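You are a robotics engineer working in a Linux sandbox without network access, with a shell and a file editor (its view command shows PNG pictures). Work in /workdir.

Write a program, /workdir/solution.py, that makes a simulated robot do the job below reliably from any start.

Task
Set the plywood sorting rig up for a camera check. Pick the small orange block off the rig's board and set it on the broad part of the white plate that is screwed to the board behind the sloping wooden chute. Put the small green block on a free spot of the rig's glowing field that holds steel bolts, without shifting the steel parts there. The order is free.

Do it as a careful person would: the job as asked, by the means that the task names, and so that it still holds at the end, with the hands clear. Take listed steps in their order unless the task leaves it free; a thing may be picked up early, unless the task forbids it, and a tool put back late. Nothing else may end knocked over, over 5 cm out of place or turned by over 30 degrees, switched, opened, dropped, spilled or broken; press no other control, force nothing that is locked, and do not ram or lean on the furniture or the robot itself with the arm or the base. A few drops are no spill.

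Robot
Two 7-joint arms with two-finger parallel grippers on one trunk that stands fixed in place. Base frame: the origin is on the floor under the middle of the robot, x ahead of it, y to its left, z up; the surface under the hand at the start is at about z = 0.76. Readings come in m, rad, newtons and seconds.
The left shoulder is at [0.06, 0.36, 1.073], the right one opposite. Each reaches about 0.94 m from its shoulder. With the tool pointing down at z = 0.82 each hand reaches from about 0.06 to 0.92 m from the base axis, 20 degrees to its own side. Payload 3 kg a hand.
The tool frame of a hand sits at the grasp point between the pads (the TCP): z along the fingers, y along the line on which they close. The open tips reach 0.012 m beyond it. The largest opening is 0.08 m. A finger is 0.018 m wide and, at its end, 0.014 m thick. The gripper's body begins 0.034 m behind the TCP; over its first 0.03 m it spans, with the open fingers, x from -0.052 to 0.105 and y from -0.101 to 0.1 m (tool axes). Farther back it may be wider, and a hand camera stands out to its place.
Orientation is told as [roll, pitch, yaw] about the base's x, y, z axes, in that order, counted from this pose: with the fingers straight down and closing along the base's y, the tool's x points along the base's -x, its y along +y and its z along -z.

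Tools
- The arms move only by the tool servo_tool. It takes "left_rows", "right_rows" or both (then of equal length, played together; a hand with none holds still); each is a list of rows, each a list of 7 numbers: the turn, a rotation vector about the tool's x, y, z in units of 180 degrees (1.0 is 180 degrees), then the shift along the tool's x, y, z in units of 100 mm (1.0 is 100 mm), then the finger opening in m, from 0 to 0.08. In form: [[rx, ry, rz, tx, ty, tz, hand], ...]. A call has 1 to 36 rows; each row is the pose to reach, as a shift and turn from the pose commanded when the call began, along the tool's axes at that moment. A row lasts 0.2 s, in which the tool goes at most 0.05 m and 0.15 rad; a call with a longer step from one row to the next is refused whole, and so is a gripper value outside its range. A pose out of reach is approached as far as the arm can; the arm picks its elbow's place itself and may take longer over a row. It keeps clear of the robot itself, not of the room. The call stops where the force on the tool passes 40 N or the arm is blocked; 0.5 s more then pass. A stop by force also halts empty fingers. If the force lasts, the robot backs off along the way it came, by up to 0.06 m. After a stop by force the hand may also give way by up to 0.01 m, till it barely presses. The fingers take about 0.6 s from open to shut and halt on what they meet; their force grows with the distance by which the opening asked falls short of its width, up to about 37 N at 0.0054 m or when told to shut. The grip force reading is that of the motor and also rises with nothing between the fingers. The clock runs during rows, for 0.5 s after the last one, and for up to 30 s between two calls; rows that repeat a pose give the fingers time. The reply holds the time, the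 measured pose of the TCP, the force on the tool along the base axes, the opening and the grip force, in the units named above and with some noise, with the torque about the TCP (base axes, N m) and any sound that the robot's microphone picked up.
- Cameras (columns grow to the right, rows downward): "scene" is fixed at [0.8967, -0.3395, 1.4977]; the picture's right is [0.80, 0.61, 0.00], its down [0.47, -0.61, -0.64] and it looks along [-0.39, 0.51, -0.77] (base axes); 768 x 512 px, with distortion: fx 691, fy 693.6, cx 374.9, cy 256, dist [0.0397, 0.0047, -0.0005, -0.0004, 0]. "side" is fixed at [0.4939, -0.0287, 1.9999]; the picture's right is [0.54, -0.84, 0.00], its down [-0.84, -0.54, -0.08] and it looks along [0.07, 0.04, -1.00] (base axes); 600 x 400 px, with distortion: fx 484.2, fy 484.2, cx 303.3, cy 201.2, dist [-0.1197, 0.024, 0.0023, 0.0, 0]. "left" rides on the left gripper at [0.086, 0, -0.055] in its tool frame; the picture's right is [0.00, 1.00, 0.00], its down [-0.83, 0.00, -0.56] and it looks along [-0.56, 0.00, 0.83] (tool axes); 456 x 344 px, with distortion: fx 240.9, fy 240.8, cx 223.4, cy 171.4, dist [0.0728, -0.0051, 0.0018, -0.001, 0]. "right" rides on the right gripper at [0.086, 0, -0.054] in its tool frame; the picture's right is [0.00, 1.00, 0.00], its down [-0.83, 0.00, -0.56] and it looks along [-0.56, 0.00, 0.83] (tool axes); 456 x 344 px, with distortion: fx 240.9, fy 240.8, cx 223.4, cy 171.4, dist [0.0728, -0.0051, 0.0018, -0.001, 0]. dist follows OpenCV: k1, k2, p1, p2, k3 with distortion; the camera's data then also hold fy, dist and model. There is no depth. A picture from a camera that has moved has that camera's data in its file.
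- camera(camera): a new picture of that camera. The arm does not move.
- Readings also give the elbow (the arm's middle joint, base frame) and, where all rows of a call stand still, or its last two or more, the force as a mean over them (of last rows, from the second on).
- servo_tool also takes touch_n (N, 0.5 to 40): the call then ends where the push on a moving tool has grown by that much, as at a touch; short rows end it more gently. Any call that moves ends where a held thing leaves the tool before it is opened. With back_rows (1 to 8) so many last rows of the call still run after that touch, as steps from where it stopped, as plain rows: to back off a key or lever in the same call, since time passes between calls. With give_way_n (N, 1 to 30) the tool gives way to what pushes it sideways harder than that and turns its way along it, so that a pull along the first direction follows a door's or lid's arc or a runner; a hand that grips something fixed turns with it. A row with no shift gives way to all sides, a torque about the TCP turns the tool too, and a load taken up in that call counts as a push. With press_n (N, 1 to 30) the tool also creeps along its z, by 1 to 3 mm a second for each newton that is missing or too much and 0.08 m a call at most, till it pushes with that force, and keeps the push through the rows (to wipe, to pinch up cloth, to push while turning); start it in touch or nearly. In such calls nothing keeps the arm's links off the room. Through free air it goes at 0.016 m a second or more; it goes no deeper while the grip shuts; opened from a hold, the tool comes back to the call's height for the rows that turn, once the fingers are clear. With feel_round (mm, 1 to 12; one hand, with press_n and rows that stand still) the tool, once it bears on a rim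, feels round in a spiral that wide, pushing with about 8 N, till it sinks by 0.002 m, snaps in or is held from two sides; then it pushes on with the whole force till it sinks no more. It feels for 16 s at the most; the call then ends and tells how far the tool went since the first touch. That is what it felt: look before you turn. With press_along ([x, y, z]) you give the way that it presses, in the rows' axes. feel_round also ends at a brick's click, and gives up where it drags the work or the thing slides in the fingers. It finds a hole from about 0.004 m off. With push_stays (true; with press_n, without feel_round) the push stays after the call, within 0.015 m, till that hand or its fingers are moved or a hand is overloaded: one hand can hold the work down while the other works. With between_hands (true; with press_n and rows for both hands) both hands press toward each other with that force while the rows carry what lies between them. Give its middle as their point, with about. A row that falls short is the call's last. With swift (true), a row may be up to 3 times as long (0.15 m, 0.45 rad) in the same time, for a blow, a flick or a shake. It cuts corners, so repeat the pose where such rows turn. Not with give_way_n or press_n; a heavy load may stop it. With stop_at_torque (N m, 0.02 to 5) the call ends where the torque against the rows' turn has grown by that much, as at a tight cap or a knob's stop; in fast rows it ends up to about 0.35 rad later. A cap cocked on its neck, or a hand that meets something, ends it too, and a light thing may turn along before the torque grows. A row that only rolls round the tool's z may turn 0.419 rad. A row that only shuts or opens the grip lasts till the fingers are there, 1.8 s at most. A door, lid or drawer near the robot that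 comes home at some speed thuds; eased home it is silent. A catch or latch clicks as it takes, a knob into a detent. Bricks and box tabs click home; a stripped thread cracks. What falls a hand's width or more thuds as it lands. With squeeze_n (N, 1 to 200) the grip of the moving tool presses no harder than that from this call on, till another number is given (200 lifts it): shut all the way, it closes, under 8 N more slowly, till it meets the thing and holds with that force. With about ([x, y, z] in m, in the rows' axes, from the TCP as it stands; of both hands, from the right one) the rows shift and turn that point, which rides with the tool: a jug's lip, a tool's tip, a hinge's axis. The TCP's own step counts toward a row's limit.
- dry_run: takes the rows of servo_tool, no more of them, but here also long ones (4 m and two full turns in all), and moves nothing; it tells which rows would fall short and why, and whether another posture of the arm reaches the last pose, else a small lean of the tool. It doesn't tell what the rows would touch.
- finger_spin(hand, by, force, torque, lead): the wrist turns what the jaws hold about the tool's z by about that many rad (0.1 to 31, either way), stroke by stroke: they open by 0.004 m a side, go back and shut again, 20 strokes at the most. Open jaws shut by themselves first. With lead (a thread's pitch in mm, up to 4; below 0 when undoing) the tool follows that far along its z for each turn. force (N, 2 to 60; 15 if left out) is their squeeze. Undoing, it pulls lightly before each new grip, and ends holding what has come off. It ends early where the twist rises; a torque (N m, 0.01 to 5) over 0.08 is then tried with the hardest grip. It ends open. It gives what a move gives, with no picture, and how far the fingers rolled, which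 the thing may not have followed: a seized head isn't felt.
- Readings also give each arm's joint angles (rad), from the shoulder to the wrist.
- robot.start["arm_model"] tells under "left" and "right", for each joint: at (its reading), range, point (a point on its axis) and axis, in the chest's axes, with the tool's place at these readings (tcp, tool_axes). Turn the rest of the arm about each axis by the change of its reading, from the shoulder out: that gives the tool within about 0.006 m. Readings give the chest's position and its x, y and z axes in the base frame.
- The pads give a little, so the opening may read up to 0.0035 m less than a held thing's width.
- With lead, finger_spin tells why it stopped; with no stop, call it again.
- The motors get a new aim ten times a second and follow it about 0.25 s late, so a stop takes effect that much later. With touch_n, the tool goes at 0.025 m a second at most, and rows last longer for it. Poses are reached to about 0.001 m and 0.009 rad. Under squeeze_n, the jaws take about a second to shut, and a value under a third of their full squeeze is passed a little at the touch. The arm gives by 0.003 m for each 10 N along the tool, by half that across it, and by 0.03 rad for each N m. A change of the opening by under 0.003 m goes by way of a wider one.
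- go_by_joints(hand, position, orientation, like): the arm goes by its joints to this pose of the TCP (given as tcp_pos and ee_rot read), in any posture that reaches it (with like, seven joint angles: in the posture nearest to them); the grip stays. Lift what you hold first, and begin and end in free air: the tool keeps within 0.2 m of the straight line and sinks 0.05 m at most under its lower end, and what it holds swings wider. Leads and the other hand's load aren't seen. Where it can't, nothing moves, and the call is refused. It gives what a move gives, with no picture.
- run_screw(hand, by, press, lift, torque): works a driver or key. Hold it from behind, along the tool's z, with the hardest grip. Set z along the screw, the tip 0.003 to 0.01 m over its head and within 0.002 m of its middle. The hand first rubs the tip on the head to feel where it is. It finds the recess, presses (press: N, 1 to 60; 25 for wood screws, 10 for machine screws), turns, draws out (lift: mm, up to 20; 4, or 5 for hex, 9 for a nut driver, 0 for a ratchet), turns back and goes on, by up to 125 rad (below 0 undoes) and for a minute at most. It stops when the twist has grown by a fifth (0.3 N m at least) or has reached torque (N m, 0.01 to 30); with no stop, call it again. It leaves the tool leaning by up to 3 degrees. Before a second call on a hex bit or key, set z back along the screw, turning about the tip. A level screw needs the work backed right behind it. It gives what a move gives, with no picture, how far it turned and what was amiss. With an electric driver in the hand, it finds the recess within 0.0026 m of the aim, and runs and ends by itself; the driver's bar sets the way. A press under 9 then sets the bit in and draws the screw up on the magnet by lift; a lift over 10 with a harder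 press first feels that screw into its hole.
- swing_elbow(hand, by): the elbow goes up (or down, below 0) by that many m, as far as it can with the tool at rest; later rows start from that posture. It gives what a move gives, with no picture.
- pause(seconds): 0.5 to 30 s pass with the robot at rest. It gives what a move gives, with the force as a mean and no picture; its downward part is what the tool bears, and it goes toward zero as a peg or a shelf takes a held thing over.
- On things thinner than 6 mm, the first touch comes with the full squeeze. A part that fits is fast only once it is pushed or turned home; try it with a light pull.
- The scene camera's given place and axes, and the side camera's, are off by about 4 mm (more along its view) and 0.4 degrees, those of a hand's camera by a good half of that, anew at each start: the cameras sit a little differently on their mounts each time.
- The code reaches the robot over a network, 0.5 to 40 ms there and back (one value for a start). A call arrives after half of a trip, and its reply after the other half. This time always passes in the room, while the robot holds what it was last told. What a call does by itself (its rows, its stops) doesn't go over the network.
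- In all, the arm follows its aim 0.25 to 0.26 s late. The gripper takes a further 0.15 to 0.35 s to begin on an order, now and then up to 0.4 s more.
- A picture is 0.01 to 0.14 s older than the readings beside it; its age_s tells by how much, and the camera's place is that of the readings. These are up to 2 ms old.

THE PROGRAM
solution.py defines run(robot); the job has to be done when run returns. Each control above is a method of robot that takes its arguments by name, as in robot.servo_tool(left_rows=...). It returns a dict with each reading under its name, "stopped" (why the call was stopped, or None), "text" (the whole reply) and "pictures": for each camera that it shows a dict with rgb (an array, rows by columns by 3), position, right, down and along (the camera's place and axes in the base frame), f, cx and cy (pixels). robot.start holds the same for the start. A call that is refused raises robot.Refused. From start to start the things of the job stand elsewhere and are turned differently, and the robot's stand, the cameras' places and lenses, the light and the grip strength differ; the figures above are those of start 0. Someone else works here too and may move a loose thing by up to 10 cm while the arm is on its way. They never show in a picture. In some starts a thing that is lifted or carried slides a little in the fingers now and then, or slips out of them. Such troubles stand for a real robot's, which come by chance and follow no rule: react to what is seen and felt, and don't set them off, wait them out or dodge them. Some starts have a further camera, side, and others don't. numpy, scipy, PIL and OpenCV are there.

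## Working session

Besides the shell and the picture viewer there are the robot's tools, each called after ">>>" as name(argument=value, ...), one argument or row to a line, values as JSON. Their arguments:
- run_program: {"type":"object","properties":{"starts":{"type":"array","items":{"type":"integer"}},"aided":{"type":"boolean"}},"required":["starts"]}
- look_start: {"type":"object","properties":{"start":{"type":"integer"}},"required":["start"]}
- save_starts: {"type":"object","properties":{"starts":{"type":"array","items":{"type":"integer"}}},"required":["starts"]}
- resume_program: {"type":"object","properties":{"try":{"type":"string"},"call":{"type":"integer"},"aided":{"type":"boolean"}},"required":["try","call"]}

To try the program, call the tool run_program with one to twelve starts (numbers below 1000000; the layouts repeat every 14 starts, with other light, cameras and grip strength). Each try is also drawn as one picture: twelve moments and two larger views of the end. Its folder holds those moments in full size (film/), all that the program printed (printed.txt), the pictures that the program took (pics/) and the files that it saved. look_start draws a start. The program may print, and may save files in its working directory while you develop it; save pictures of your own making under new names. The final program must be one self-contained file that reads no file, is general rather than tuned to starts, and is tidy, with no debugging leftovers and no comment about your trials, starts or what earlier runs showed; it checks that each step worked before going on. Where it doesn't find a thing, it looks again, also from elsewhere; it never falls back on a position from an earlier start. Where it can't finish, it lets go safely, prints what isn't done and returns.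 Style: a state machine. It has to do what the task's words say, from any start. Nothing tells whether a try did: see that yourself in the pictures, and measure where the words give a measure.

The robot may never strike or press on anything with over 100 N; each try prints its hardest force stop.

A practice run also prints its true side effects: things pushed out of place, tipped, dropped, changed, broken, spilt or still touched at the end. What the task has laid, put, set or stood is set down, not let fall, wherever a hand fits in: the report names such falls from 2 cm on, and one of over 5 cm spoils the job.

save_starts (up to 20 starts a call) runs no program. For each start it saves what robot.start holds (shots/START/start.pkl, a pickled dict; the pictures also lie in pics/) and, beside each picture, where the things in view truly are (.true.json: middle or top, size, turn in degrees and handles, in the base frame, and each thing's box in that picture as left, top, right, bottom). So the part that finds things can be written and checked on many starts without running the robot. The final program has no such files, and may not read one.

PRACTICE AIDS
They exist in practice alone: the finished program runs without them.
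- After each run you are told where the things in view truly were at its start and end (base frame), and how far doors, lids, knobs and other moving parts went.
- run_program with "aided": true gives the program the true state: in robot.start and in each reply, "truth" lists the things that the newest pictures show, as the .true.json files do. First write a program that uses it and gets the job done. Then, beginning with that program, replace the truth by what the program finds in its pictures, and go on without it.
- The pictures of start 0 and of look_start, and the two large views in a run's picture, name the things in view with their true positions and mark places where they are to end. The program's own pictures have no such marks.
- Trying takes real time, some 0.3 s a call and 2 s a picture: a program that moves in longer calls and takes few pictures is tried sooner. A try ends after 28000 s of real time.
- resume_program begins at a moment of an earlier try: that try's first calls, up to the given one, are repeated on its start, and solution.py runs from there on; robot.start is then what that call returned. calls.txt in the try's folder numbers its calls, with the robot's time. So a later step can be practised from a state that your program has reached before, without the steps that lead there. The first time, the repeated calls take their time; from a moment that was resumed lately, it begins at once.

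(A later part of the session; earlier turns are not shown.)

```bash
cd /workdir && wc -l dev/core.py && sed -n 1,420p dev/core.py
```

```text
1209 dev/core.py
"""Set the plywood sorting rig up for a camera check.

The orange block goes onto the broad part of the white plate, the green block onto a free spot of
the glowing field that holds the steel parts. The plate lies at the edge of the arms' reach and a
lamp hangs over the field, so the hands work leaning outward, with their cameras on top.

A hand's pose is [x, y, z, heading, lean]: the TCP in the base frame, the compass direction in
which the fingers lean, and their angle from the vertical.
"""
import itertools
from dataclasses import dataclass, field

import cv2
import numpy as np
from scipy.optimize import least_squares
from scipy.spatial.transform import Rotation

# ---------------------------------------------------------------------------------------------
# Shapes. The rig's axes start in the middle of the near field, on the top of the board;
# x runs toward the far field, y toward the tower.
# ---------------------------------------------------------------------------------------------

TABLE_Z = 0.76
BOARD_HEIGHT = 0.06
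PLATE_HEIGHT = 0.007
CLUTTER_HEIGHT = 0.028
BIN_SIZE = (0.104, 0.074, 0.028)
BIN_WALL = 0.004
BLOCK_WIDTH = 0.022

# Rectangles are (x from, x to, y from, y to).
WORK_AREA = (-0.45, 0.21, -0.48, 0.22)
TOWER_SIDE = (0.03, 0.25, 0.055, 0.25)
BOARD = (-0.080, 0.210, -0.272, 0.088)
TRAY = (-0.056, 0.195, -0.072, 0.069)
CHUTE = (-0.080, -0.014, -0.163, -0.074)
PLATE = (0.015, 0.111, -0.224, -0.082)
PLATE_WINDOWS = ((0.057, 0.070, -0.132, -0.108), (0.038, 0.087, -0.216, -0.160))
PLATE_SEAT = (0.055, 0.108, -0.156, -0.086)
PLATE_SPOTS = ((0.086, -0.124), (0.083, -0.132), (0.078, -0.138), (0.070, -0.142))
TABLE_SPOTS = ((-0.24, -0.24), (-0.25, -0.16), (-0.19, -0.30), (-0.26, -0.08))
FIELDS = (((-0.0415, -0.052), (0.039, -0.052), (0.043, 0.0515), (-0.0415, 0.0515)),
          ((0.058, -0.052), (0.165, -0.052), (0.165, 0.0515), (0.060, 0.0515)))

# Solid parts of the rig: a rectangle, then z from and z to.
RIG_SOLIDS = (
    (*BOARD, -BOARD_HEIGHT, 0.0),
    (*PLATE, 0.0, PLATE_HEIGHT),
    (0.055, 0.195, -0.245, -0.183, 0.0, 0.022),    # wire loom
    (-0.056, -0.045, -0.072, 0.069, 0.0, 0.016),   # tray rims and divider
    (-0.056, 0.195, -0.072, -0.056, 0.0, 0.016),
    (-0.056, 0.195, 0.055, 0.069, 0.0, 0.016),
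    (0.170, 0.195, -0.072, 0.069, 0.0, 0.018),
    (0.043, 0.058, -0.056, 0.055, 0.0, 0.005),
    (0.133, 0.158, -0.082, -0.068, 0.0, 0.035),    # stop beside the far field
    (-0.040, -0.014, -0.163, -0.074, 0.0, 0.035),  # prop under the chute
    (0.054, 0.250, 0.066, 0.110, -BOARD_HEIGHT, 0.36),  # tower
    (0.085, 0.240, 0.035, 0.090, 0.0, 0.20),       # electronics
    (0.095, 0.160, 0.000, 0.090, 0.14, 0.26),      # flat cable, lower and upper half
    (0.050, 0.130, 0.000, 0.090, 0.24, 0.34),
    (0.040, 0.080, -0.048, 0.090, 0.31, 0.36),     # beam with the rig's camera
    (-0.048, 0.080, -0.054, -0.004, 0.32, 0.375),  # boom with the lamp
)
CHUTE_RAMP = ((-0.078, 0.011), (-0.019, 0.065))    # (x, z) of both ends of its top side
CHUTE_THICKNESS = 0.012

# For each colour: thresholds that part it from its surroundings, the least tint of its clearest
# part, and the tint and least step at its outline.
LOOKS = {"orange": ((0.62, 0.53, 0.44, 0.35), 0.45, "warm", 0.1),
         "green": ((0.17, 0.1, 0.03, -0.08, -0.17), 0.03, "green", 0.07),
         "red": ((0.3, 0.2), 0.2, "red", 0.12)}

# The arm: shoulder to wrist when stretched, and the wrist's place beside and behind the TCP.
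ARM_LENGTH = 0.719
WRIST_BESIDE = 0.088
WRIST_BEHIND = 0.207
WRIST_RADIUS = 0.06
TOOL_DOWN = np.diag([-1.0, 1.0, -1.0])
SIDE = {"left": 1, "right": -1}

APPROACH_OPENINGS = (0.046, 0.040, 0.034)
RELEASE_OPENING = 0.029
HOVER = 0.06
LIFT = 0.03
LEANS = np.radians([16, 20, 25, 30, 35, 40])
TRAVEL_SPEED = 0.18
CARRY_SPEED = 0.13
NEAR_SPEED = 0.07
MAX_TRIES = 14
MAX_ROWS = 36
ROW_TIME = 0.2


def rot_z(angle):
    c, s = np.cos(angle), np.sin(angle)
    return np.array([[c, -s, 0.0], [s, c, 0.0], [0.0, 0.0, 1.0]])


def wrap(angle, period):
    return (angle + period / 2) % period - period / 2


def corners(rect):
    x0, x1, y0, y1 = rect
    return np.array([(x0, y0), (x1, y0), (x1, y1), (x0, y1)])


def inside(rect, point, margin=0.0):
    x0, x1, y0, y1 = rect
    x, y = point[..., 0], point[..., 1]
    return (x >= x0 - margin) & (x <= x1 + margin) & (y >= y0 - margin) & (y <= y1 + margin)


def field_rect(outline):
    (x0, y0), (x1, _), (_, y1), _ = outline
    return x0, x1, y0, y1


def at_height(points, z):
    points = np.asarray(points, float)
    return np.concatenate([points, np.full(points.shape[:-1] + (1,), z)], axis=-1)


def grid(*axes):
    return np.array(list(itertools.product(*axes)), float)


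@dataclass
class Frame:
    """An upright frame in the base frame."""
    origin: np.ndarray
    yaw: float

    def to_base(self, points):
        return np.asarray(points, float) @ rot_z(self.yaw).T + self.origin

    def to_local(self, points):
        return (np.asarray(points, float) - self.origin) @ rot_z(self.yaw)


@dataclass
class Box:
    centre: np.ndarray
    axes: np.ndarray
    size: np.ndarray

    @property
    def yaw(self):
        return np.arctan2(self.axes[1, 0], self.axes[0, 0])

    @property
    def foot(self):
        return self.centre[2] - self.size[2] / 2

    def corners(self):
        return (grid(*[(-0.5, 0.5)] * 3) * self.size) @ self.axes.T + self.centre

    def distance(self, points):
        """Signed distance of points from the surface."""
        beyond = np.abs((points - self.centre) @ self.axes) - self.size / 2
        return np.linalg.norm(np.maximum(beyond, 0), axis=-1) + np.minimum(beyond.max(axis=-1), 0)


def solid(frame, limits):
    low, high = np.reshape(limits, (3, 2)).T
    return Box(frame.to_base((low + high) / 2), rot_z(frame.yaw), high - low)


# ---------------------------------------------------------------------------------------------
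# Seeing
# ---------------------------------------------------------------------------------------------

class View:
    """A picture with its camera, and maps of the tints that tell the things apart."""

    def __init__(self, picture):
        self.origin = np.array(picture["position"], float)
        self.axes = np.array([picture[name] for name in ("right", "down", "along")], float)
        self.focal = np.array([picture["f"], picture.get("fy", picture["f"])], float)
        self.centre = np.array([picture["cx"], picture["cy"]], float)
        self.dist = np.array(picture.get("dist", np.zeros(5)), float)
        self.rgb = cv2.GaussianBlur(np.asarray(picture["rgb"], np.float32), (0, 0), 0.7)
        self.limit = np.array(self.rgb.shape[1::-1]) - 1
        self.covered = np.zeros(self.rgb.shape[:2], bool)
        r, g, b = cv2.split(self.rgb)

        def over(first, second):
            return (first - second) / (first + second + 8)

        peak = max(float(np.percentile(g, 99.7)), 170.0)
        self.tints = {
            "orange": np.minimum(over(g, b), 2 * over(r, g)),
            "green": over(g, np.maximum(r, b)) - 0.35 * np.clip((r - 110) / 140, 0, 1),
            "red": over(r, g) - over(g, b) / 2,
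            "warm": over(r, b),
            "white": -over(r, b),
            "glow": np.where(over(r, b) > 0.02, np.clip((g / peak - 0.6) / 0.3, 0, 1), 0),
        }

    def project(self, points):
        local = (np.asarray(points, float) - self.origin) @ self.axes.T
        plane = np.clip(local[..., :2] / np.maximum(local[..., 2:], 1e-3), -1.3, 1.3)
        x, y = plane[..., 0], plane[..., 1]
        k1, k2, p1, p2, k3 = self.dist
        r2 = x * x + y * y
        gain = 1 + r2 * (k1 + r2 * (k2 + r2 * k3))
        bent = np.stack([x * gain + 2 * p1 * x * y + p2 * (r2 + 2 * x * x),
                         y * gain + p1 * (r2 + 2 * y * y) + 2 * p2 * x * y], axis=-1)
        return bent * self.focal + self.centre

    def shows(self, pixels):
        return np.all((pixels >= 0) & (pixels <= self.limit), axis=-1)

    def point_at(self, pixel, z):
        """Where the ray through a pixel meets the level z."""
        bent = ((np.asarray(pixel, float) - self.centre) / self.focal).reshape(1, 1, 2)
        ray = np.append(cv2.undistortPoints(bent, np.eye(3), self.dist).ravel(), 1) @ self.axes
        return self.origin + ray * (z - self.origin[2]) / min(ray[2], -1e-3)

    def area(self, points):
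        """Pixels that a convex thing would cover if it were all in sight."""
        return max(cv2.contourArea(cv2.convexHull(self.project(points).astype(np.float32))), 1)

    def silhouette(self, points, grown=0):
        mask = np.zeros(self.rgb.shape[:2], np.uint8)
        hull = cv2.convexHull(np.round(self.project(points) * 16).astype(np.int32))
        cv2.fillConvexPoly(mask, hull, 1, shift=4)
        if grown:
            cv2.polylines(mask, [hull], True, 1, 2 * grown, shift=4)
        return mask.astype(bool)


def sample(image, pixels):
    """Values of an image at a two-dimensional array of pixels."""
    return cv2.remap(image.astype(np.float32), pixels.astype(np.float32), None, cv2.INTER_LINEAR)


def outline_samples(view, shapes):
    """Points along the outlines of convex shapes, as weights of their stacked corners."""
    pixels = view.project(np.vstack(shapes))
    weights, normals, owners, first = [], [], [], 0
    for owner, shape in enumerate(shapes):
        own = pixels[first:first + len(shape)]
        loop = first + cv2.convexHull(own.astype(np.float32), returnPoints=False).ravel()
        for a, b in zip(loop, np.roll(loop, -1)):
            edge = pixels[b] - pixels[a]
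            length = np.linalg.norm(edge)
            count = int(np.clip(length / 3, 1, 24))
            normal = np.array([edge[1], -edge[0]]) / max(length, 1e-6)
            normal *= np.sign(normal @ (pixels[a] - own.mean(axis=0)))
            for part in (np.arange(count) + 0.5) / count:
                row = np.zeros(len(pixels))
                row[a], row[b] = 1 - part, part
                weights.append(row)
                normals.append(normal)
                owners.append(owner)
        first += len(shape)
    return np.array(weights), np.array(normals), np.array(owners)


def snap(view, tint, shapes_of, guess, step, reaches, hidden, signs=None):
    """Fit the outlines of shapes_of(values) to edges where a tint falls by at least step.

    A sign of -1 marks a shape that is a hole. Returns the fitted values and the share of the
    outline in sight that then lies on such an edge.
    """
    values, share = np.array(guess, float), 0.0
    for reach in reaches:
        shapes = shapes_of(values)
        weights, normals, owners = outline_samples(view, shapes)
        pixels = view.project(weights @ np.vstack(shapes))
        offsets = np.arange(-reach - 1.5, reach + 1.51, 0.25)
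        lines = pixels[:, None] + offsets[:, None] * normals[:, None]
        profile = sample(view.tints[tint], lines)
        if signs is not None:
            profile *= np.array(signs)[owners, None]
        fall = profile[:, :-12] - profile[:, 12:]
        crest = np.maximum(fall - 0.8 * fall.max(axis=1, keepdims=True), 0) + 1e-9
        edge = crest @ offsets[6:-6] / crest.sum(axis=1)
        visible = (view.shows(lines) & (sample(hidden, lines) == 0)).all(axis=1)
        found = visible & (fall.max(axis=1) > step)
        if found.sum() < 8:
            return values, 0.0
        edges = (pixels + edge[:, None] * normals)[found]

        def misfit(trial):
            moved = view.project(weights[found] @ np.vstack(shapes_of(trial)))
            return np.sum((moved - edges) * normals[found], axis=1)

        fit = least_squares(misfit, values, loss="cauchy", f_scale=max(reach / 4, 0.6),
                            x_scale="jac", max_nfev=8)
        values = fit.x
        share = np.sum(np.abs(fit.fun) < 1.3) / max(visible.sum(), len(visible) / 2)
    return values, share


def mount_error(view, arm):
    """How far a hand's camera sits from its stated place, in the tool's axes.

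    It is read from where the dark pads and the light metal of the hand's own fingers show.
    """
    y, z = grid(np.arange(0.0012, 0.0128, 0.001), np.arange(-0.0086, 0.0094, 0.001)).T
    metal = y > 0.0087 + np.minimum(z + 0.0051, 0)
    pattern = (metal - metal.mean()) / metal.std() / len(metal)
    faces = [np.column_stack([0 * y + 0.0098, side * (arm.opening / 2 + y), z]) for side in (-1, 1)]
    light, best = np.log(view.rgb.mean(axis=-1) + 5), np.zeros(3)
    for step, count in ((0.001, 8), (0.00025, 4)):
        shifts = best + grid(*[np.arange(-count, count + 1) * step] * 3)
        seen = [sample(light, view.project((face - shifts[:, None]) @ arm.axes.T + arm.position))
                for face in faces]
        match = np.mean([each @ pattern / (each.std(axis=1) + 0.02) for each in seen], axis=0)
        best = shifts[match.argmax()]
    return best if match.max() > 0.7 else np.zeros(3)


def spot_rig(views):
    """A rough frame of the rig from the glow of its two fields, or None."""
    cell, level = 0.004, TABLE_Z + BOARD_HEIGHT
    xs, ys = np.arange(0.2, 1.3, cell), np.arange(-0.7, 0.7, cell)
    plane = at_height(np.stack(np.meshgrid(xs, ys, indexing="ij"), axis=-1), level)
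    glow = sum(sample(view.tints["glow"], view.project(plane)) for view in views)
    half, best = 48, (0.35, None)
    for yaw in np.radians(np.arange(-60, 61, 3)):
        lit = np.zeros((2 * half + 1,) * 2, np.float32)
        for outline in FIELDS:
            cells = (at_height(outline, 0) @ rot_z(yaw).T)[:, 1::-1] / cell + half
            cv2.fillConvexPoly(lit, np.round(cells).astype(np.int32), 1)
        pattern = 2.5 * lit - 1.5 * cv2.dilate(lit, np.ones((9, 9), np.uint8))
        match = cv2.matchTemplate(glow, pattern / lit.sum(), cv2.TM_CCORR)
        i, j = np.unravel_index(match.argmax(), match.shape)
        if match[i, j] > best[0]:
            best = match[i, j], Frame(plane[i + half, j + half], yaw)
    return best[1]


def fit_flat_part(view, frame, tint, outlines, level, step, signs=None):
    """The frame in which flat outlines at a level match the picture, or None."""
    def frame_of(values):
        return Frame(np.append(values[:2], frame.origin[2]), values[2])

    def shapes_of(values):
        return [frame_of(values).to_base(at_height(outline, level)) for outline in outlines]

    values, share = snap(view, tint, shapes_of, [*frame.origin[:2], frame.yaw], step,
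                         (16, 10, 5, 3), view.covered, signs)
    return frame_of(values) if share > 0.45 else None


def fit_rig(view, rig):
    return fit_flat_part(view, rig, "glow", FIELDS, 0.0, 0.4)


def fit_plate(view, rig):
    outlines = [corners(rect) for rect in (PLATE, *PLATE_WINDOWS)]
    plate = fit_flat_part(view, rig, "white", outlines, PLATE_HEIGHT, 0.06, (1, -1, -1))
    seat = at_height(PLATE_SPOTS[0], 0)
    if plate is None or np.linalg.norm(plate.to_base(seat) - rig.to_base(seat)) > 0.02:
        return None
    return plate


def floor_under(rig, point):
    """Height of the surface on which a thing at this place rests."""
    local = rig.to_local(point)
    if inside(PLATE, local) and not inside(PLATE_WINDOWS[1], local, -0.008):
        return rig.origin[2] + PLATE_HEIGHT
    return rig.origin[2] - (0.0 if inside(BOARD, local) else BOARD_HEIGHT)


def blobs(view, tint, ignored):
    """Patches of a tint at several thresholds, each as its mask and its middle."""
    thresholds, core = LOOKS[tint][:2]
    for threshold in thresholds:
        mask = ((view.tints[tint] > threshold) & ~ignored).astype(np.uint8)
        mask = cv2.morphologyEx(mask, cv2.MORPH_OPEN, np.ones((3, 3), np.uint8))
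        outlines, _ = cv2.findContours(mask, cv2.RETR_CCOMP, cv2.CHAIN_APPROX_SIMPLE)
        for outline in outlines:
            if cv2.contourArea(outline, oriented=True) > -30:
                continue
            patch = cv2.drawContours(np.zeros_like(mask), [outline], 0, 1, cv2.FILLED) > 0
            if np.percentile(view.tints[tint][patch], 80) > core:
                moments = cv2.moments(outline)
                yield patch, np.array([moments["m10"], moments["m01"]]) / moments["m00"]


def overlap(first, second):
    return np.sum(first & second) / max(np.sum(first | second), 1)


def fit_box(view, tint, mask, hidden, centre, size):
    """Fit a box that rests on a level to a patch. Returns how well it fits, and the box."""
    def box_of(values):
        return Box(np.append(values[:2], centre[2]), rot_z(values[2]), np.array(size))

    def agreement(values):
        return overlap(mask, view.silhouette(box_of(values).corners()) & ~hidden)

    period = np.pi / 2 if size[0] == size[1] else np.pi
    guess = max(([*centre[:2], yaw] for yaw in np.arange(0, period, np.pi / 16)), key=agreement)
    for stride in size[0] * np.array([0.16, 0.16, 0.08, 0.04]):
        steps = grid((0, -stride, stride), (0, -stride, stride), [0])
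        guess = max([*(guess + steps), *(guess + grid([0], [0], (-0.15, 0.15)))], key=agreement)
    edge_tint, step = LOOKS[tint][2:]
    values, share = snap(view, edge_tint, lambda values: [box_of(values).corners()], guess, step,
                         (max(np.sqrt(mask.sum()) / 8, 3), 3, 3), hidden)
    box = box_of(values)
    in_sight = np.sum(view.silhouette(box.corners()) & ~hidden) / view.area(box.corners())
    return (share + agreement(values)) / 2 * min(in_sight / 0.75, 1), box


def find_box(view, rig, tint, sizes, allowed, ignored):
    """The best fitting box of a tint whose middle is allowed, or None. The first size is likeliest."""
    board = solid(rig, (*BOARD, -0.01, 0.0)).corners()
    edges = np.vstack([np.linspace(a, b, 8) for a, b in itertools.combinations(board, 2)])
    behind_board = ignored | view.silhouette(edges, grown=1)
    best = (0.6, None)
    for mask, middle in blobs(view, tint, ignored):
        for size, level in itertools.product(sizes, (PLATE_HEIGHT, 0.0, -BOARD_HEIGHT)):
            floor = rig.origin[2] + level
            centre = view.point_at(middle, floor + size[2] / 2)
```

```bash
cd /workdir && sed -n 420,860p dev/core.py
```

```text
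            centre = view.point_at(middle, floor + size[2] / 2)
            if abs(floor_under(rig, centre) - floor) > 0.001 or not allowed(centre):
                continue
            hidden = behind_board if level < 0 else ignored
            expected = view.area(Box(centre, np.eye(3), np.array(size)).corners())
            if 0.4 * expected < np.sum(mask & ~hidden) < 1.6 * expected:
                score, box = fit_box(view, tint, mask & ~hidden, hidden, centre, size)
                score -= 0.08 * (size != sizes[0])
                if score > best[0] and allowed(box.centre):
                    best = score, box
    return best[1]


def field_marks(view, rig, outline):
    """Points of a glowing field, in the rig's axes, at which something lies; None if out of view."""
    x0, x1, y0, y1 = field_rect(outline)
    cells = at_height(np.stack(np.meshgrid(np.arange(x0 + 0.003, x1 - 0.003, 0.001),
                                           np.arange(y0 + 0.003, y1 - 0.003, 0.001)), axis=-1), 0)
    pixels = view.project(rig.to_base(cells))
    shown = view.shows(pixels) & (sample(view.covered, pixels) == 0)
    if shown.mean() < 0.6:
        return None
    colours = sample(view.rgb, pixels)
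    unlike = np.abs(colours - np.median(colours[shown], axis=0)).max(axis=-1) > 28
    marks = cv2.morphologyEx((unlike & shown).astype(np.uint8), cv2.MORPH_CLOSE,
                             np.ones((3, 3), np.uint8))
    marks = cv2.morphologyEx(marks, cv2.MORPH_OPEN, np.ones((3, 3), np.uint8))
    return cells[marks > 0]


# ---------------------------------------------------------------------------------------------
# Room for the hand
# ---------------------------------------------------------------------------------------------

def tool_axes(poses):
    """The tool's x, y and z as columns, for one pose or many."""
    heading, lean = poses[..., 3], poses[..., 4]
    ch, sh, cl, sl = np.cos(heading), np.sin(heading), np.cos(lean), np.sin(lean)
    return np.stack([np.stack([ch * cl, sh * cl, sl], axis=-1),
                     np.stack([sh, -ch, 0 * sh], axis=-1),
                     np.stack([ch * sl, sh * sl, -cl], axis=-1)], axis=-1)


def tool_to_base(poses, points):
    return poses[:, None, :3] + np.einsum("nij,mj->nmi", tool_axes(poses), points)


def raised(pose, height):
    return pose + np.array([0, 0, height, 0, 0])


def hand_spheres():
    """The hand behind its fingers, as rows of x, y, z and radius in the tool's axes."""
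    across = np.linspace(-0.092, 0.092, 15)
    return np.vstack([
        grid((-0.011, 0.011), across, [-0.042], [0.008]),
        grid((-0.016, 0.016), across, [-0.066], [0.010]),
        grid((-0.018, 0.018), across[::2], [-0.090], [0.012]),
        grid([-0.050], (-0.014, 0, 0.014), (-0.045, -0.063, -0.081), [0.003]),   # sensor box
        grid([0.097], [0], [-0.068], [0.025]),                                   # camera
        grid([0.055], [0], [-0.080], [0.015]),
        grid((-0.014, 0.014), (-0.045, -0.070), [-0.120], [0.024]),              # wrist
        grid([0], [0], np.linspace(-0.125, -0.255, 6), [0.048]),
    ])


def finger_points(opening):
    rows = []
    for z, thickness in ((0.012, 0.014), (0.0, 0.015), (-0.012, 0.018), (-0.026, 0.025)):
        ys = opening / 2 + np.array([0, 0.5, 1]) * thickness
        rows.append(grid((-0.009, 0, 0.009), [*ys, *-ys], [z]))
    return np.vstack(rows)


HAND_SPHERES = hand_spheres()


class Room:
    """The solid things around the hands."""

    def __init__(self, rig, bins, others):
        self.rig, self.bins = rig, bins
        self.table = rig.origin[2] - BOARD_HEIGHT
        self.boxes = [solid(rig, limits) for limits in RIG_SOLIDS] + [self.chute()] + others
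        for box in bins:
            frame, (x, y, z) = Frame(box.centre, box.yaw), box.size / 2
            self.boxes += [solid(frame, (*rect, -z, z)) for rect in (
                (-x, x, -y, BIN_WALL - y), (-x, x, y - BIN_WALL, y),
                (-x, BIN_WALL - x, -y, y), (x - BIN_WALL, x, -y, y))]

    def chute(self):
        (x0, z0), (x1, z1) = CHUTE_RAMP
        axes = Rotation.from_euler("y", -np.arctan2(z1 - z0, x1 - x0)).as_matrix()
        top = np.array([x0 + x1, CHUTE[2] + CHUTE[3], z0 + z1]) / 2
        size = np.array([np.hypot(x1 - x0, z1 - z0), CHUTE[3] - CHUTE[2], CHUTE_THICKNESS])
        centre = self.rig.to_base(top - axes[:, 2] * CHUTE_THICKNESS / 2)
        return Box(centre, rot_z(self.rig.yaw) @ axes, size)

    def distance(self, points):
        nearest = points[..., 2] - self.table
        for box in self.boxes:
            nearest = np.minimum(nearest, box.distance(points))
        return nearest

    def hand_gap(self, poses):
        """Free space around the hand's body; it also stays above low things on the table."""
        centres = tool_to_base(poses, HAND_SPHERES[:, :3])
        gaps = np.minimum(self.distance(centres), centres[..., 2] - self.table - CLUTTER_HEIGHT)
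        return (gaps - HAND_SPHERES[:, 3]).min(axis=1)

    def gap(self, poses, points):
        """Free space around points that ride with the tool."""
        return self.distance(tool_to_base(poses, points)).min(axis=1)

    def side_gap(self, poses, points, floor):
        """Free space beside points that are meant to come close to the floor under them."""
        places = tool_to_base(poses, points)
        gaps = [box.distance(places).min(axis=1) for box in self.boxes
                if box.corners()[:, 2].max() > floor + 0.002]
        return np.min(gaps, axis=0)

    def over_things(self, points):
        """Which points are above a bin or the chute."""
        over = inside(CHUTE, self.rig.to_local(points), 0.015)
        for box in self.bins:
            x, y, _ = box.size / 2
            over |= inside((-x, x, -y, y), Frame(box.centre, box.yaw).to_local(points), 0.025)
        return over


def wrist_places(shoulder, poses):
    along = tool_axes(poses)[..., 2]
    on_axis = poses[..., :3] - WRIST_BEHIND * along
    inward = shoulder - on_axis
    beside = inward - np.sum(inward * along, axis=-1, keepdims=True) * along
    return on_axis + WRIST_BESIDE * beside / np.linalg.norm(beside, axis=-1, keepdims=True)


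def stretch_left(shoulder, poses):
    """How much farther the arm could stretch at these poses."""
    return ARM_LENGTH - np.linalg.norm(wrist_places(shoulder, poses) - shoulder, axis=-1)


def shortfall(value, wanted):
    return np.maximum(1 - value / wanted, 0) ** 2


def posture_cost(room, arm, poses, rise):
    """How awkward it is to work at these poses and rise from them; infinite where it can't be done."""
    stretch = stretch_left(arm.shoulder, poses)
    turn = arm.side * (poses[:, 3] - arm.bearing(poses))
    usable = (stretch > 0.004) & (turn > -0.4) & (turn < 1.7)
    body = np.zeros(len(poses))
    if usable.any():
        near = poses[usable]
        body[usable] = np.min([room.hand_gap(near), room.hand_gap(raised(near, rise)),
                               room.distance(wrist_places(arm.shoulder, near)) - WRIST_RADIUS], axis=0)
    cost = 3 * shortfall(stretch, 0.03) + 4 * shortfall(body, 0.02) + 0.4 * turn ** 2
    return np.where(body > 0.005, cost, np.inf)


def finger_cost(room, poses, opening, floor):
    """How tight it is beside the fingers at these poses; infinite where they don't fit."""
    gap = room.side_gap(poses, finger_points(opening), floor)
    return np.where(gap > 0.002, 3 * shortfall(gap, 0.01), np.inf)


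def pose_around(centre, floor, heading, lean):
    """The pose at which the pads enclose a block that stands there, tips just off the floor."""
    height = 0.012 * np.cos(lean) + 0.009 * np.sin(lean) + 0.003
    back = 0.003 * np.sin(lean)
    return np.array([centre[0] - back * np.cos(heading), centre[1] - back * np.sin(heading),
                     floor + height, heading, lean])


def spaced(path, spacing):
    """Poses along a path, about this far apart; a radian counts as 0.25 m."""
    steps = np.diff(path, axis=0)
    lengths = np.maximum(np.linalg.norm(steps[:, :3], axis=1),
                         0.25 * np.linalg.norm(steps[:, 3:], axis=1))
    poses = [path[:1]]
    for start, step, length in zip(path, steps, lengths):
        count = max(int(np.ceil(length / spacing)), 1)
        poses.append(start + np.outer(np.arange(1, count + 1) / count, step))
    return np.vstack(poses)


def plan_route(room, start, goal, riders, carrying):
    """A clear path between two poses, or None. A load goes low and around other things."""
    def gaps(poses):
        return np.minimum(room.hand_gap(poses), room.gap(poses, riders))

    margin = min(0.018, gaps(np.array([start, goal])).min() - 0.001)
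    tracks = [np.array([start, goal])]
    for depth in (-0.13, -0.19, -0.24):
        bends = np.array([start, goal])
        local = room.rig.to_local(bends[:, :3])
        local[:, 0] = np.minimum(local[:, 0], depth)
        bends[:, :3] = room.rig.to_base(local)
        tracks.append(np.array([start, *bends, goal]))
    best = (np.inf, None)
    for track in tracks:
        poses = spaced(track, 0.015)
        way = np.append(0, np.cumsum(np.linalg.norm(np.diff(poses[:, :2], axis=0), axis=1)))
        cost = way[-1] * (1 + 4 * carrying * room.over_things(poses[:, :3]).mean())
        if cost >= best[0]:
            continue
        if carrying:
            poses[1:-1, 2] = min(start[2], goal[2])
        tight = np.ones(len(poses), bool)
        for _ in range(25):
            tight[tight] = gaps(poses[tight]) < margin
            if not tight.any():
                break
            poses[tight, 2] += 0.006
        poses[:, 2] = np.max(poses[:, 2] - np.abs(way[:, None] - way), axis=1)
        path = np.vstack([start, poses, goal])
        cost += np.abs(np.diff(path[:, 2])).sum()
        if cost < best[0] and gaps(spaced(path, 0.015)).min() > margin - 0.004:
            best = cost, path
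    return best[1]


# ---------------------------------------------------------------------------------------------
# Moving
# ---------------------------------------------------------------------------------------------

class Setback(Exception):
    """A step did not work; the job goes on from a safe pose."""


class Arm:
    def __init__(self, robot, name):
        self.robot, self.name, self.side = robot, name, SIDE[name]
        self.reading = robot.start
        chest = np.array(self.reading["chest axes"]).T
        self.shoulder = (np.array(self.reading["chest position"])
                         + chest @ self.reading["arm_model"][name]["point"][0])
        self.home = np.array([0.45, 0.40 * self.side, 1.04, 0.0, 0.2])
        self.grip = 0.08
        self.camera_shift = mount_error(View(robot.start["pictures"][name]), self)

    @property
    def position(self):
        return np.array(self.reading[self.name + "_tcp_pos"], float)

    @property
    def axes(self):
        return Rotation.from_euler("xyz", self.reading[self.name + "_ee_rot"]).as_matrix() @ TOOL_DOWN

    @property
    def opening(self):
        return self.reading[self.name + "_opening"]

    @property
    def pose(self):
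        _, across, along = self.axes.T
        heading = self.unwrap(np.arctan2(across[0], -across[1]))
        lean = np.arctan2(along[0] * np.cos(heading) + along[1] * np.sin(heading), -along[2])
        return np.array([*self.position, heading, lean])

    def unwrap(self, heading):
        """The turn of a heading that lies within the wrist's range."""
        return wrap(heading - self.side, 2 * np.pi) + self.side

    def bearing(self, points):
        return np.arctan2(points[..., 1] - self.shoulder[1], points[..., 0] - self.shoulder[0])

    def rows(self, poses):
        turns = Rotation.from_matrix(self.axes.T @ tool_axes(poses)).as_rotvec() / np.pi
        shifts = (poses[:, :3] - self.position) @ self.axes * 10
        rows = np.column_stack([turns, shifts, np.full(len(poses), self.grip)])
        return {self.name + "_rows": rows.tolist()}

    def reaches(self, poses):
        try:
            reply = self.robot.dry_run(**self.rows(np.array(poses)))
        except self.robot.Refused:
            return False
        return "fall short" not in reply["text"]

    def send(self, poses, **options):
        self.reading = self.robot.servo_tool(**self.rows(poses), **options)
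        return self.reading["stopped"]

    def follow(self, path, speed, **options):
        """Go along a path, easing in and out. Returns why the arm stopped early, or None."""
        path = np.vstack([self.pose, path])
        steps = np.diff(path, axis=0)
        times = np.maximum(np.linalg.norm(steps[:, :3], axis=1) / speed,
                           np.linalg.norm(steps[:, 3:], axis=1) / 0.62) + 1e-6
        times = np.append(0, np.cumsum(times)) / ROW_TIME
        count = int(np.ceil(times[-1])) + 2
        pace = np.minimum(np.minimum(np.arange(count), np.arange(count)[::-1]) + 1, 3)
        ticks = np.cumsum(pace) / pace.sum() * times[-1]
        poses = np.column_stack([np.interp(ticks, times, column) for column in path.T])
        for part in np.array_split(poses, int(np.ceil(count / MAX_ROWS))):
            stopped = self.send(part, **options)
            if stopped:
                return stopped
        return None

    def move(self, path, speed):
        """Go along a path and make sure that the hand arrived."""
        path = np.atleast_2d(path)
        stopped = self.follow(path, speed)
        if stopped:
            raise Setback(f"the {self.name} arm stopped: {stopped}")
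        error = self.pose - path[-1]
        if np.linalg.norm(error[:3]) > 0.008 or np.abs(error[3:]).max() > 0.06:
            raise Setback(f"the {self.name} arm fell short of its aim")

    def set_fingers(self, opening):
        self.grip = opening
        self.send(np.array([self.pose] * 3))

    def holds(self):
        return self.grip == 0 and self.opening > BLOCK_WIDTH - 0.006


# ---------------------------------------------------------------------------------------------
# The job
# ---------------------------------------------------------------------------------------------

@dataclass
class Block:
    tint: str
    sizes: tuple
    hand: str
    site: str
    box: Box = None
    released: bool = False    # it was last let go of on its site
    placed: bool = False      # and was then seen to stand there
    tries: float = 0
    failed_grasps: list = field(default_factory=list)


@dataclass
class Plan:
    arm: Arm
    grasp: np.ndarray
    opening: float
    place: np.ndarray
    site: str
    cost: float


class Job:
    """The state machine: each state is a method that returns the next one."""

    def __init__(self, robot):
        self.robot = robot
        self.arms = {name: Arm(robot, name) for name in SIDE}
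        self.fixed_cameras = [name for name in robot.start["pictures"] if name not in SIDE]
        self.blocks = [
            Block("orange", ((0.022, 0.022, 0.027), (0.027, 0.022, 0.022)), "right", "plate"),
            Block("green", ((0.022, 0.022, 0.022),), "left", "field")]
        self.arm = self.arms["left"]
        self.rig = self.plate = self.field = self.marks = None
        self.block = self.plan = None
        self.bins = {}
        self.reviewed = False

    def run(self):
        state = self.survey
        while state:
            try:
                state = state()
            except (Setback, self.robot.Refused) as setback:
                print(f"{state.__name__}: {setback}")
                state = self.recover if self.block else self.finish

    # ----- states -----

    def survey(self):
        """Find the rig, the field with the steel parts and the loose things."""
        views = [self.view_of(name, self.robot.start["pictures"][name])
                 for name in (*self.fixed_cameras, *self.arms)]
        for arm in self.arms.values():
            back = arm.pose
            back[0], back[2] = min(back[0], 0.5), max(back[2], 1.0)
            arm.move([back, arm.home], TRAVEL_SPEED)
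        self.rig = spot_rig(views) or self.spot_rig_again()
        self.measure_rig()
        for view in views:
            self.note_bins(view)
        for view, block in itertools.product(reversed(views), self.blocks):
            block.box = block.box or self.find(view, block)
        return self.choose

    def choose(self):
        """Take up a block that isn't in its place yet."""
        open_blocks = [b for b in self.blocks if not b.placed and b.tries < MAX_TRIES]
        if not open_blocks:
            return self.finish if self.reviewed else self.review
        self.block = open_blocks[0]
        self.block.tries += 1
        return self.inspect if self.block.box else self.search

    def search(self):
        """Look for the block with the fixed cameras, then with the hands from several places."""
        for view in self.overviews():
            self.block.box = self.find(view, self.block)
            if self.block.box:
                return self.inspect
        self.block.tries += 3
        raise Setback(f"the {self.block.tint} block is not to be seen")

    def inspect(self):
        """Measure the block from close by, and see whether it stands on its site."""
        near = self.block.box.centre
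        for name in sorted(SIDE, key=lambda name: name != self.block.hand):
            view = self.look_at(self.arms[name], near)
            if view:
                self.note_bins(view)
                self.sight(view)
                self.block.placed = self.block.released and self.at_goal(view, self.block)
                return self.choose if self.block.placed else self.decide
        self.block.box = None
        raise Setback(f"no hand can look at the {self.block.tint} block")

    def decide(self):
        """Choose a hand and a grasp that also suit the set-down; or move the block aside first."""
        self.count_try(0.5)
        plans = self.plans(self.block.site) + self.plans("table")
        for plan in sorted(plans, key=lambda plan: plan.cost)[:8]:
            self.use(plan.arm)
            if plan.arm.reaches([raised(plan.grasp, HOVER), plan.grasp, raised(plan.grasp, HOVER),
                                 raised(plan.place, HOVER), plan.place]):
                self.plan = plan
                return self.approach
        self.block.tries += 2
        raise Setback(f"the {self.block.tint} block can't be grasped where it lies")

    def approach(self):
        """Hover over the block and check that it still lies there."""
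        self.arm.grip = 0.07
        self.travel(self.porch(self.plan.grasp, (HOVER,)))
        before = self.block.box
        self.sight(self.photo(self.arm.name))
        shift = self.block.box.centre - before.centre
```

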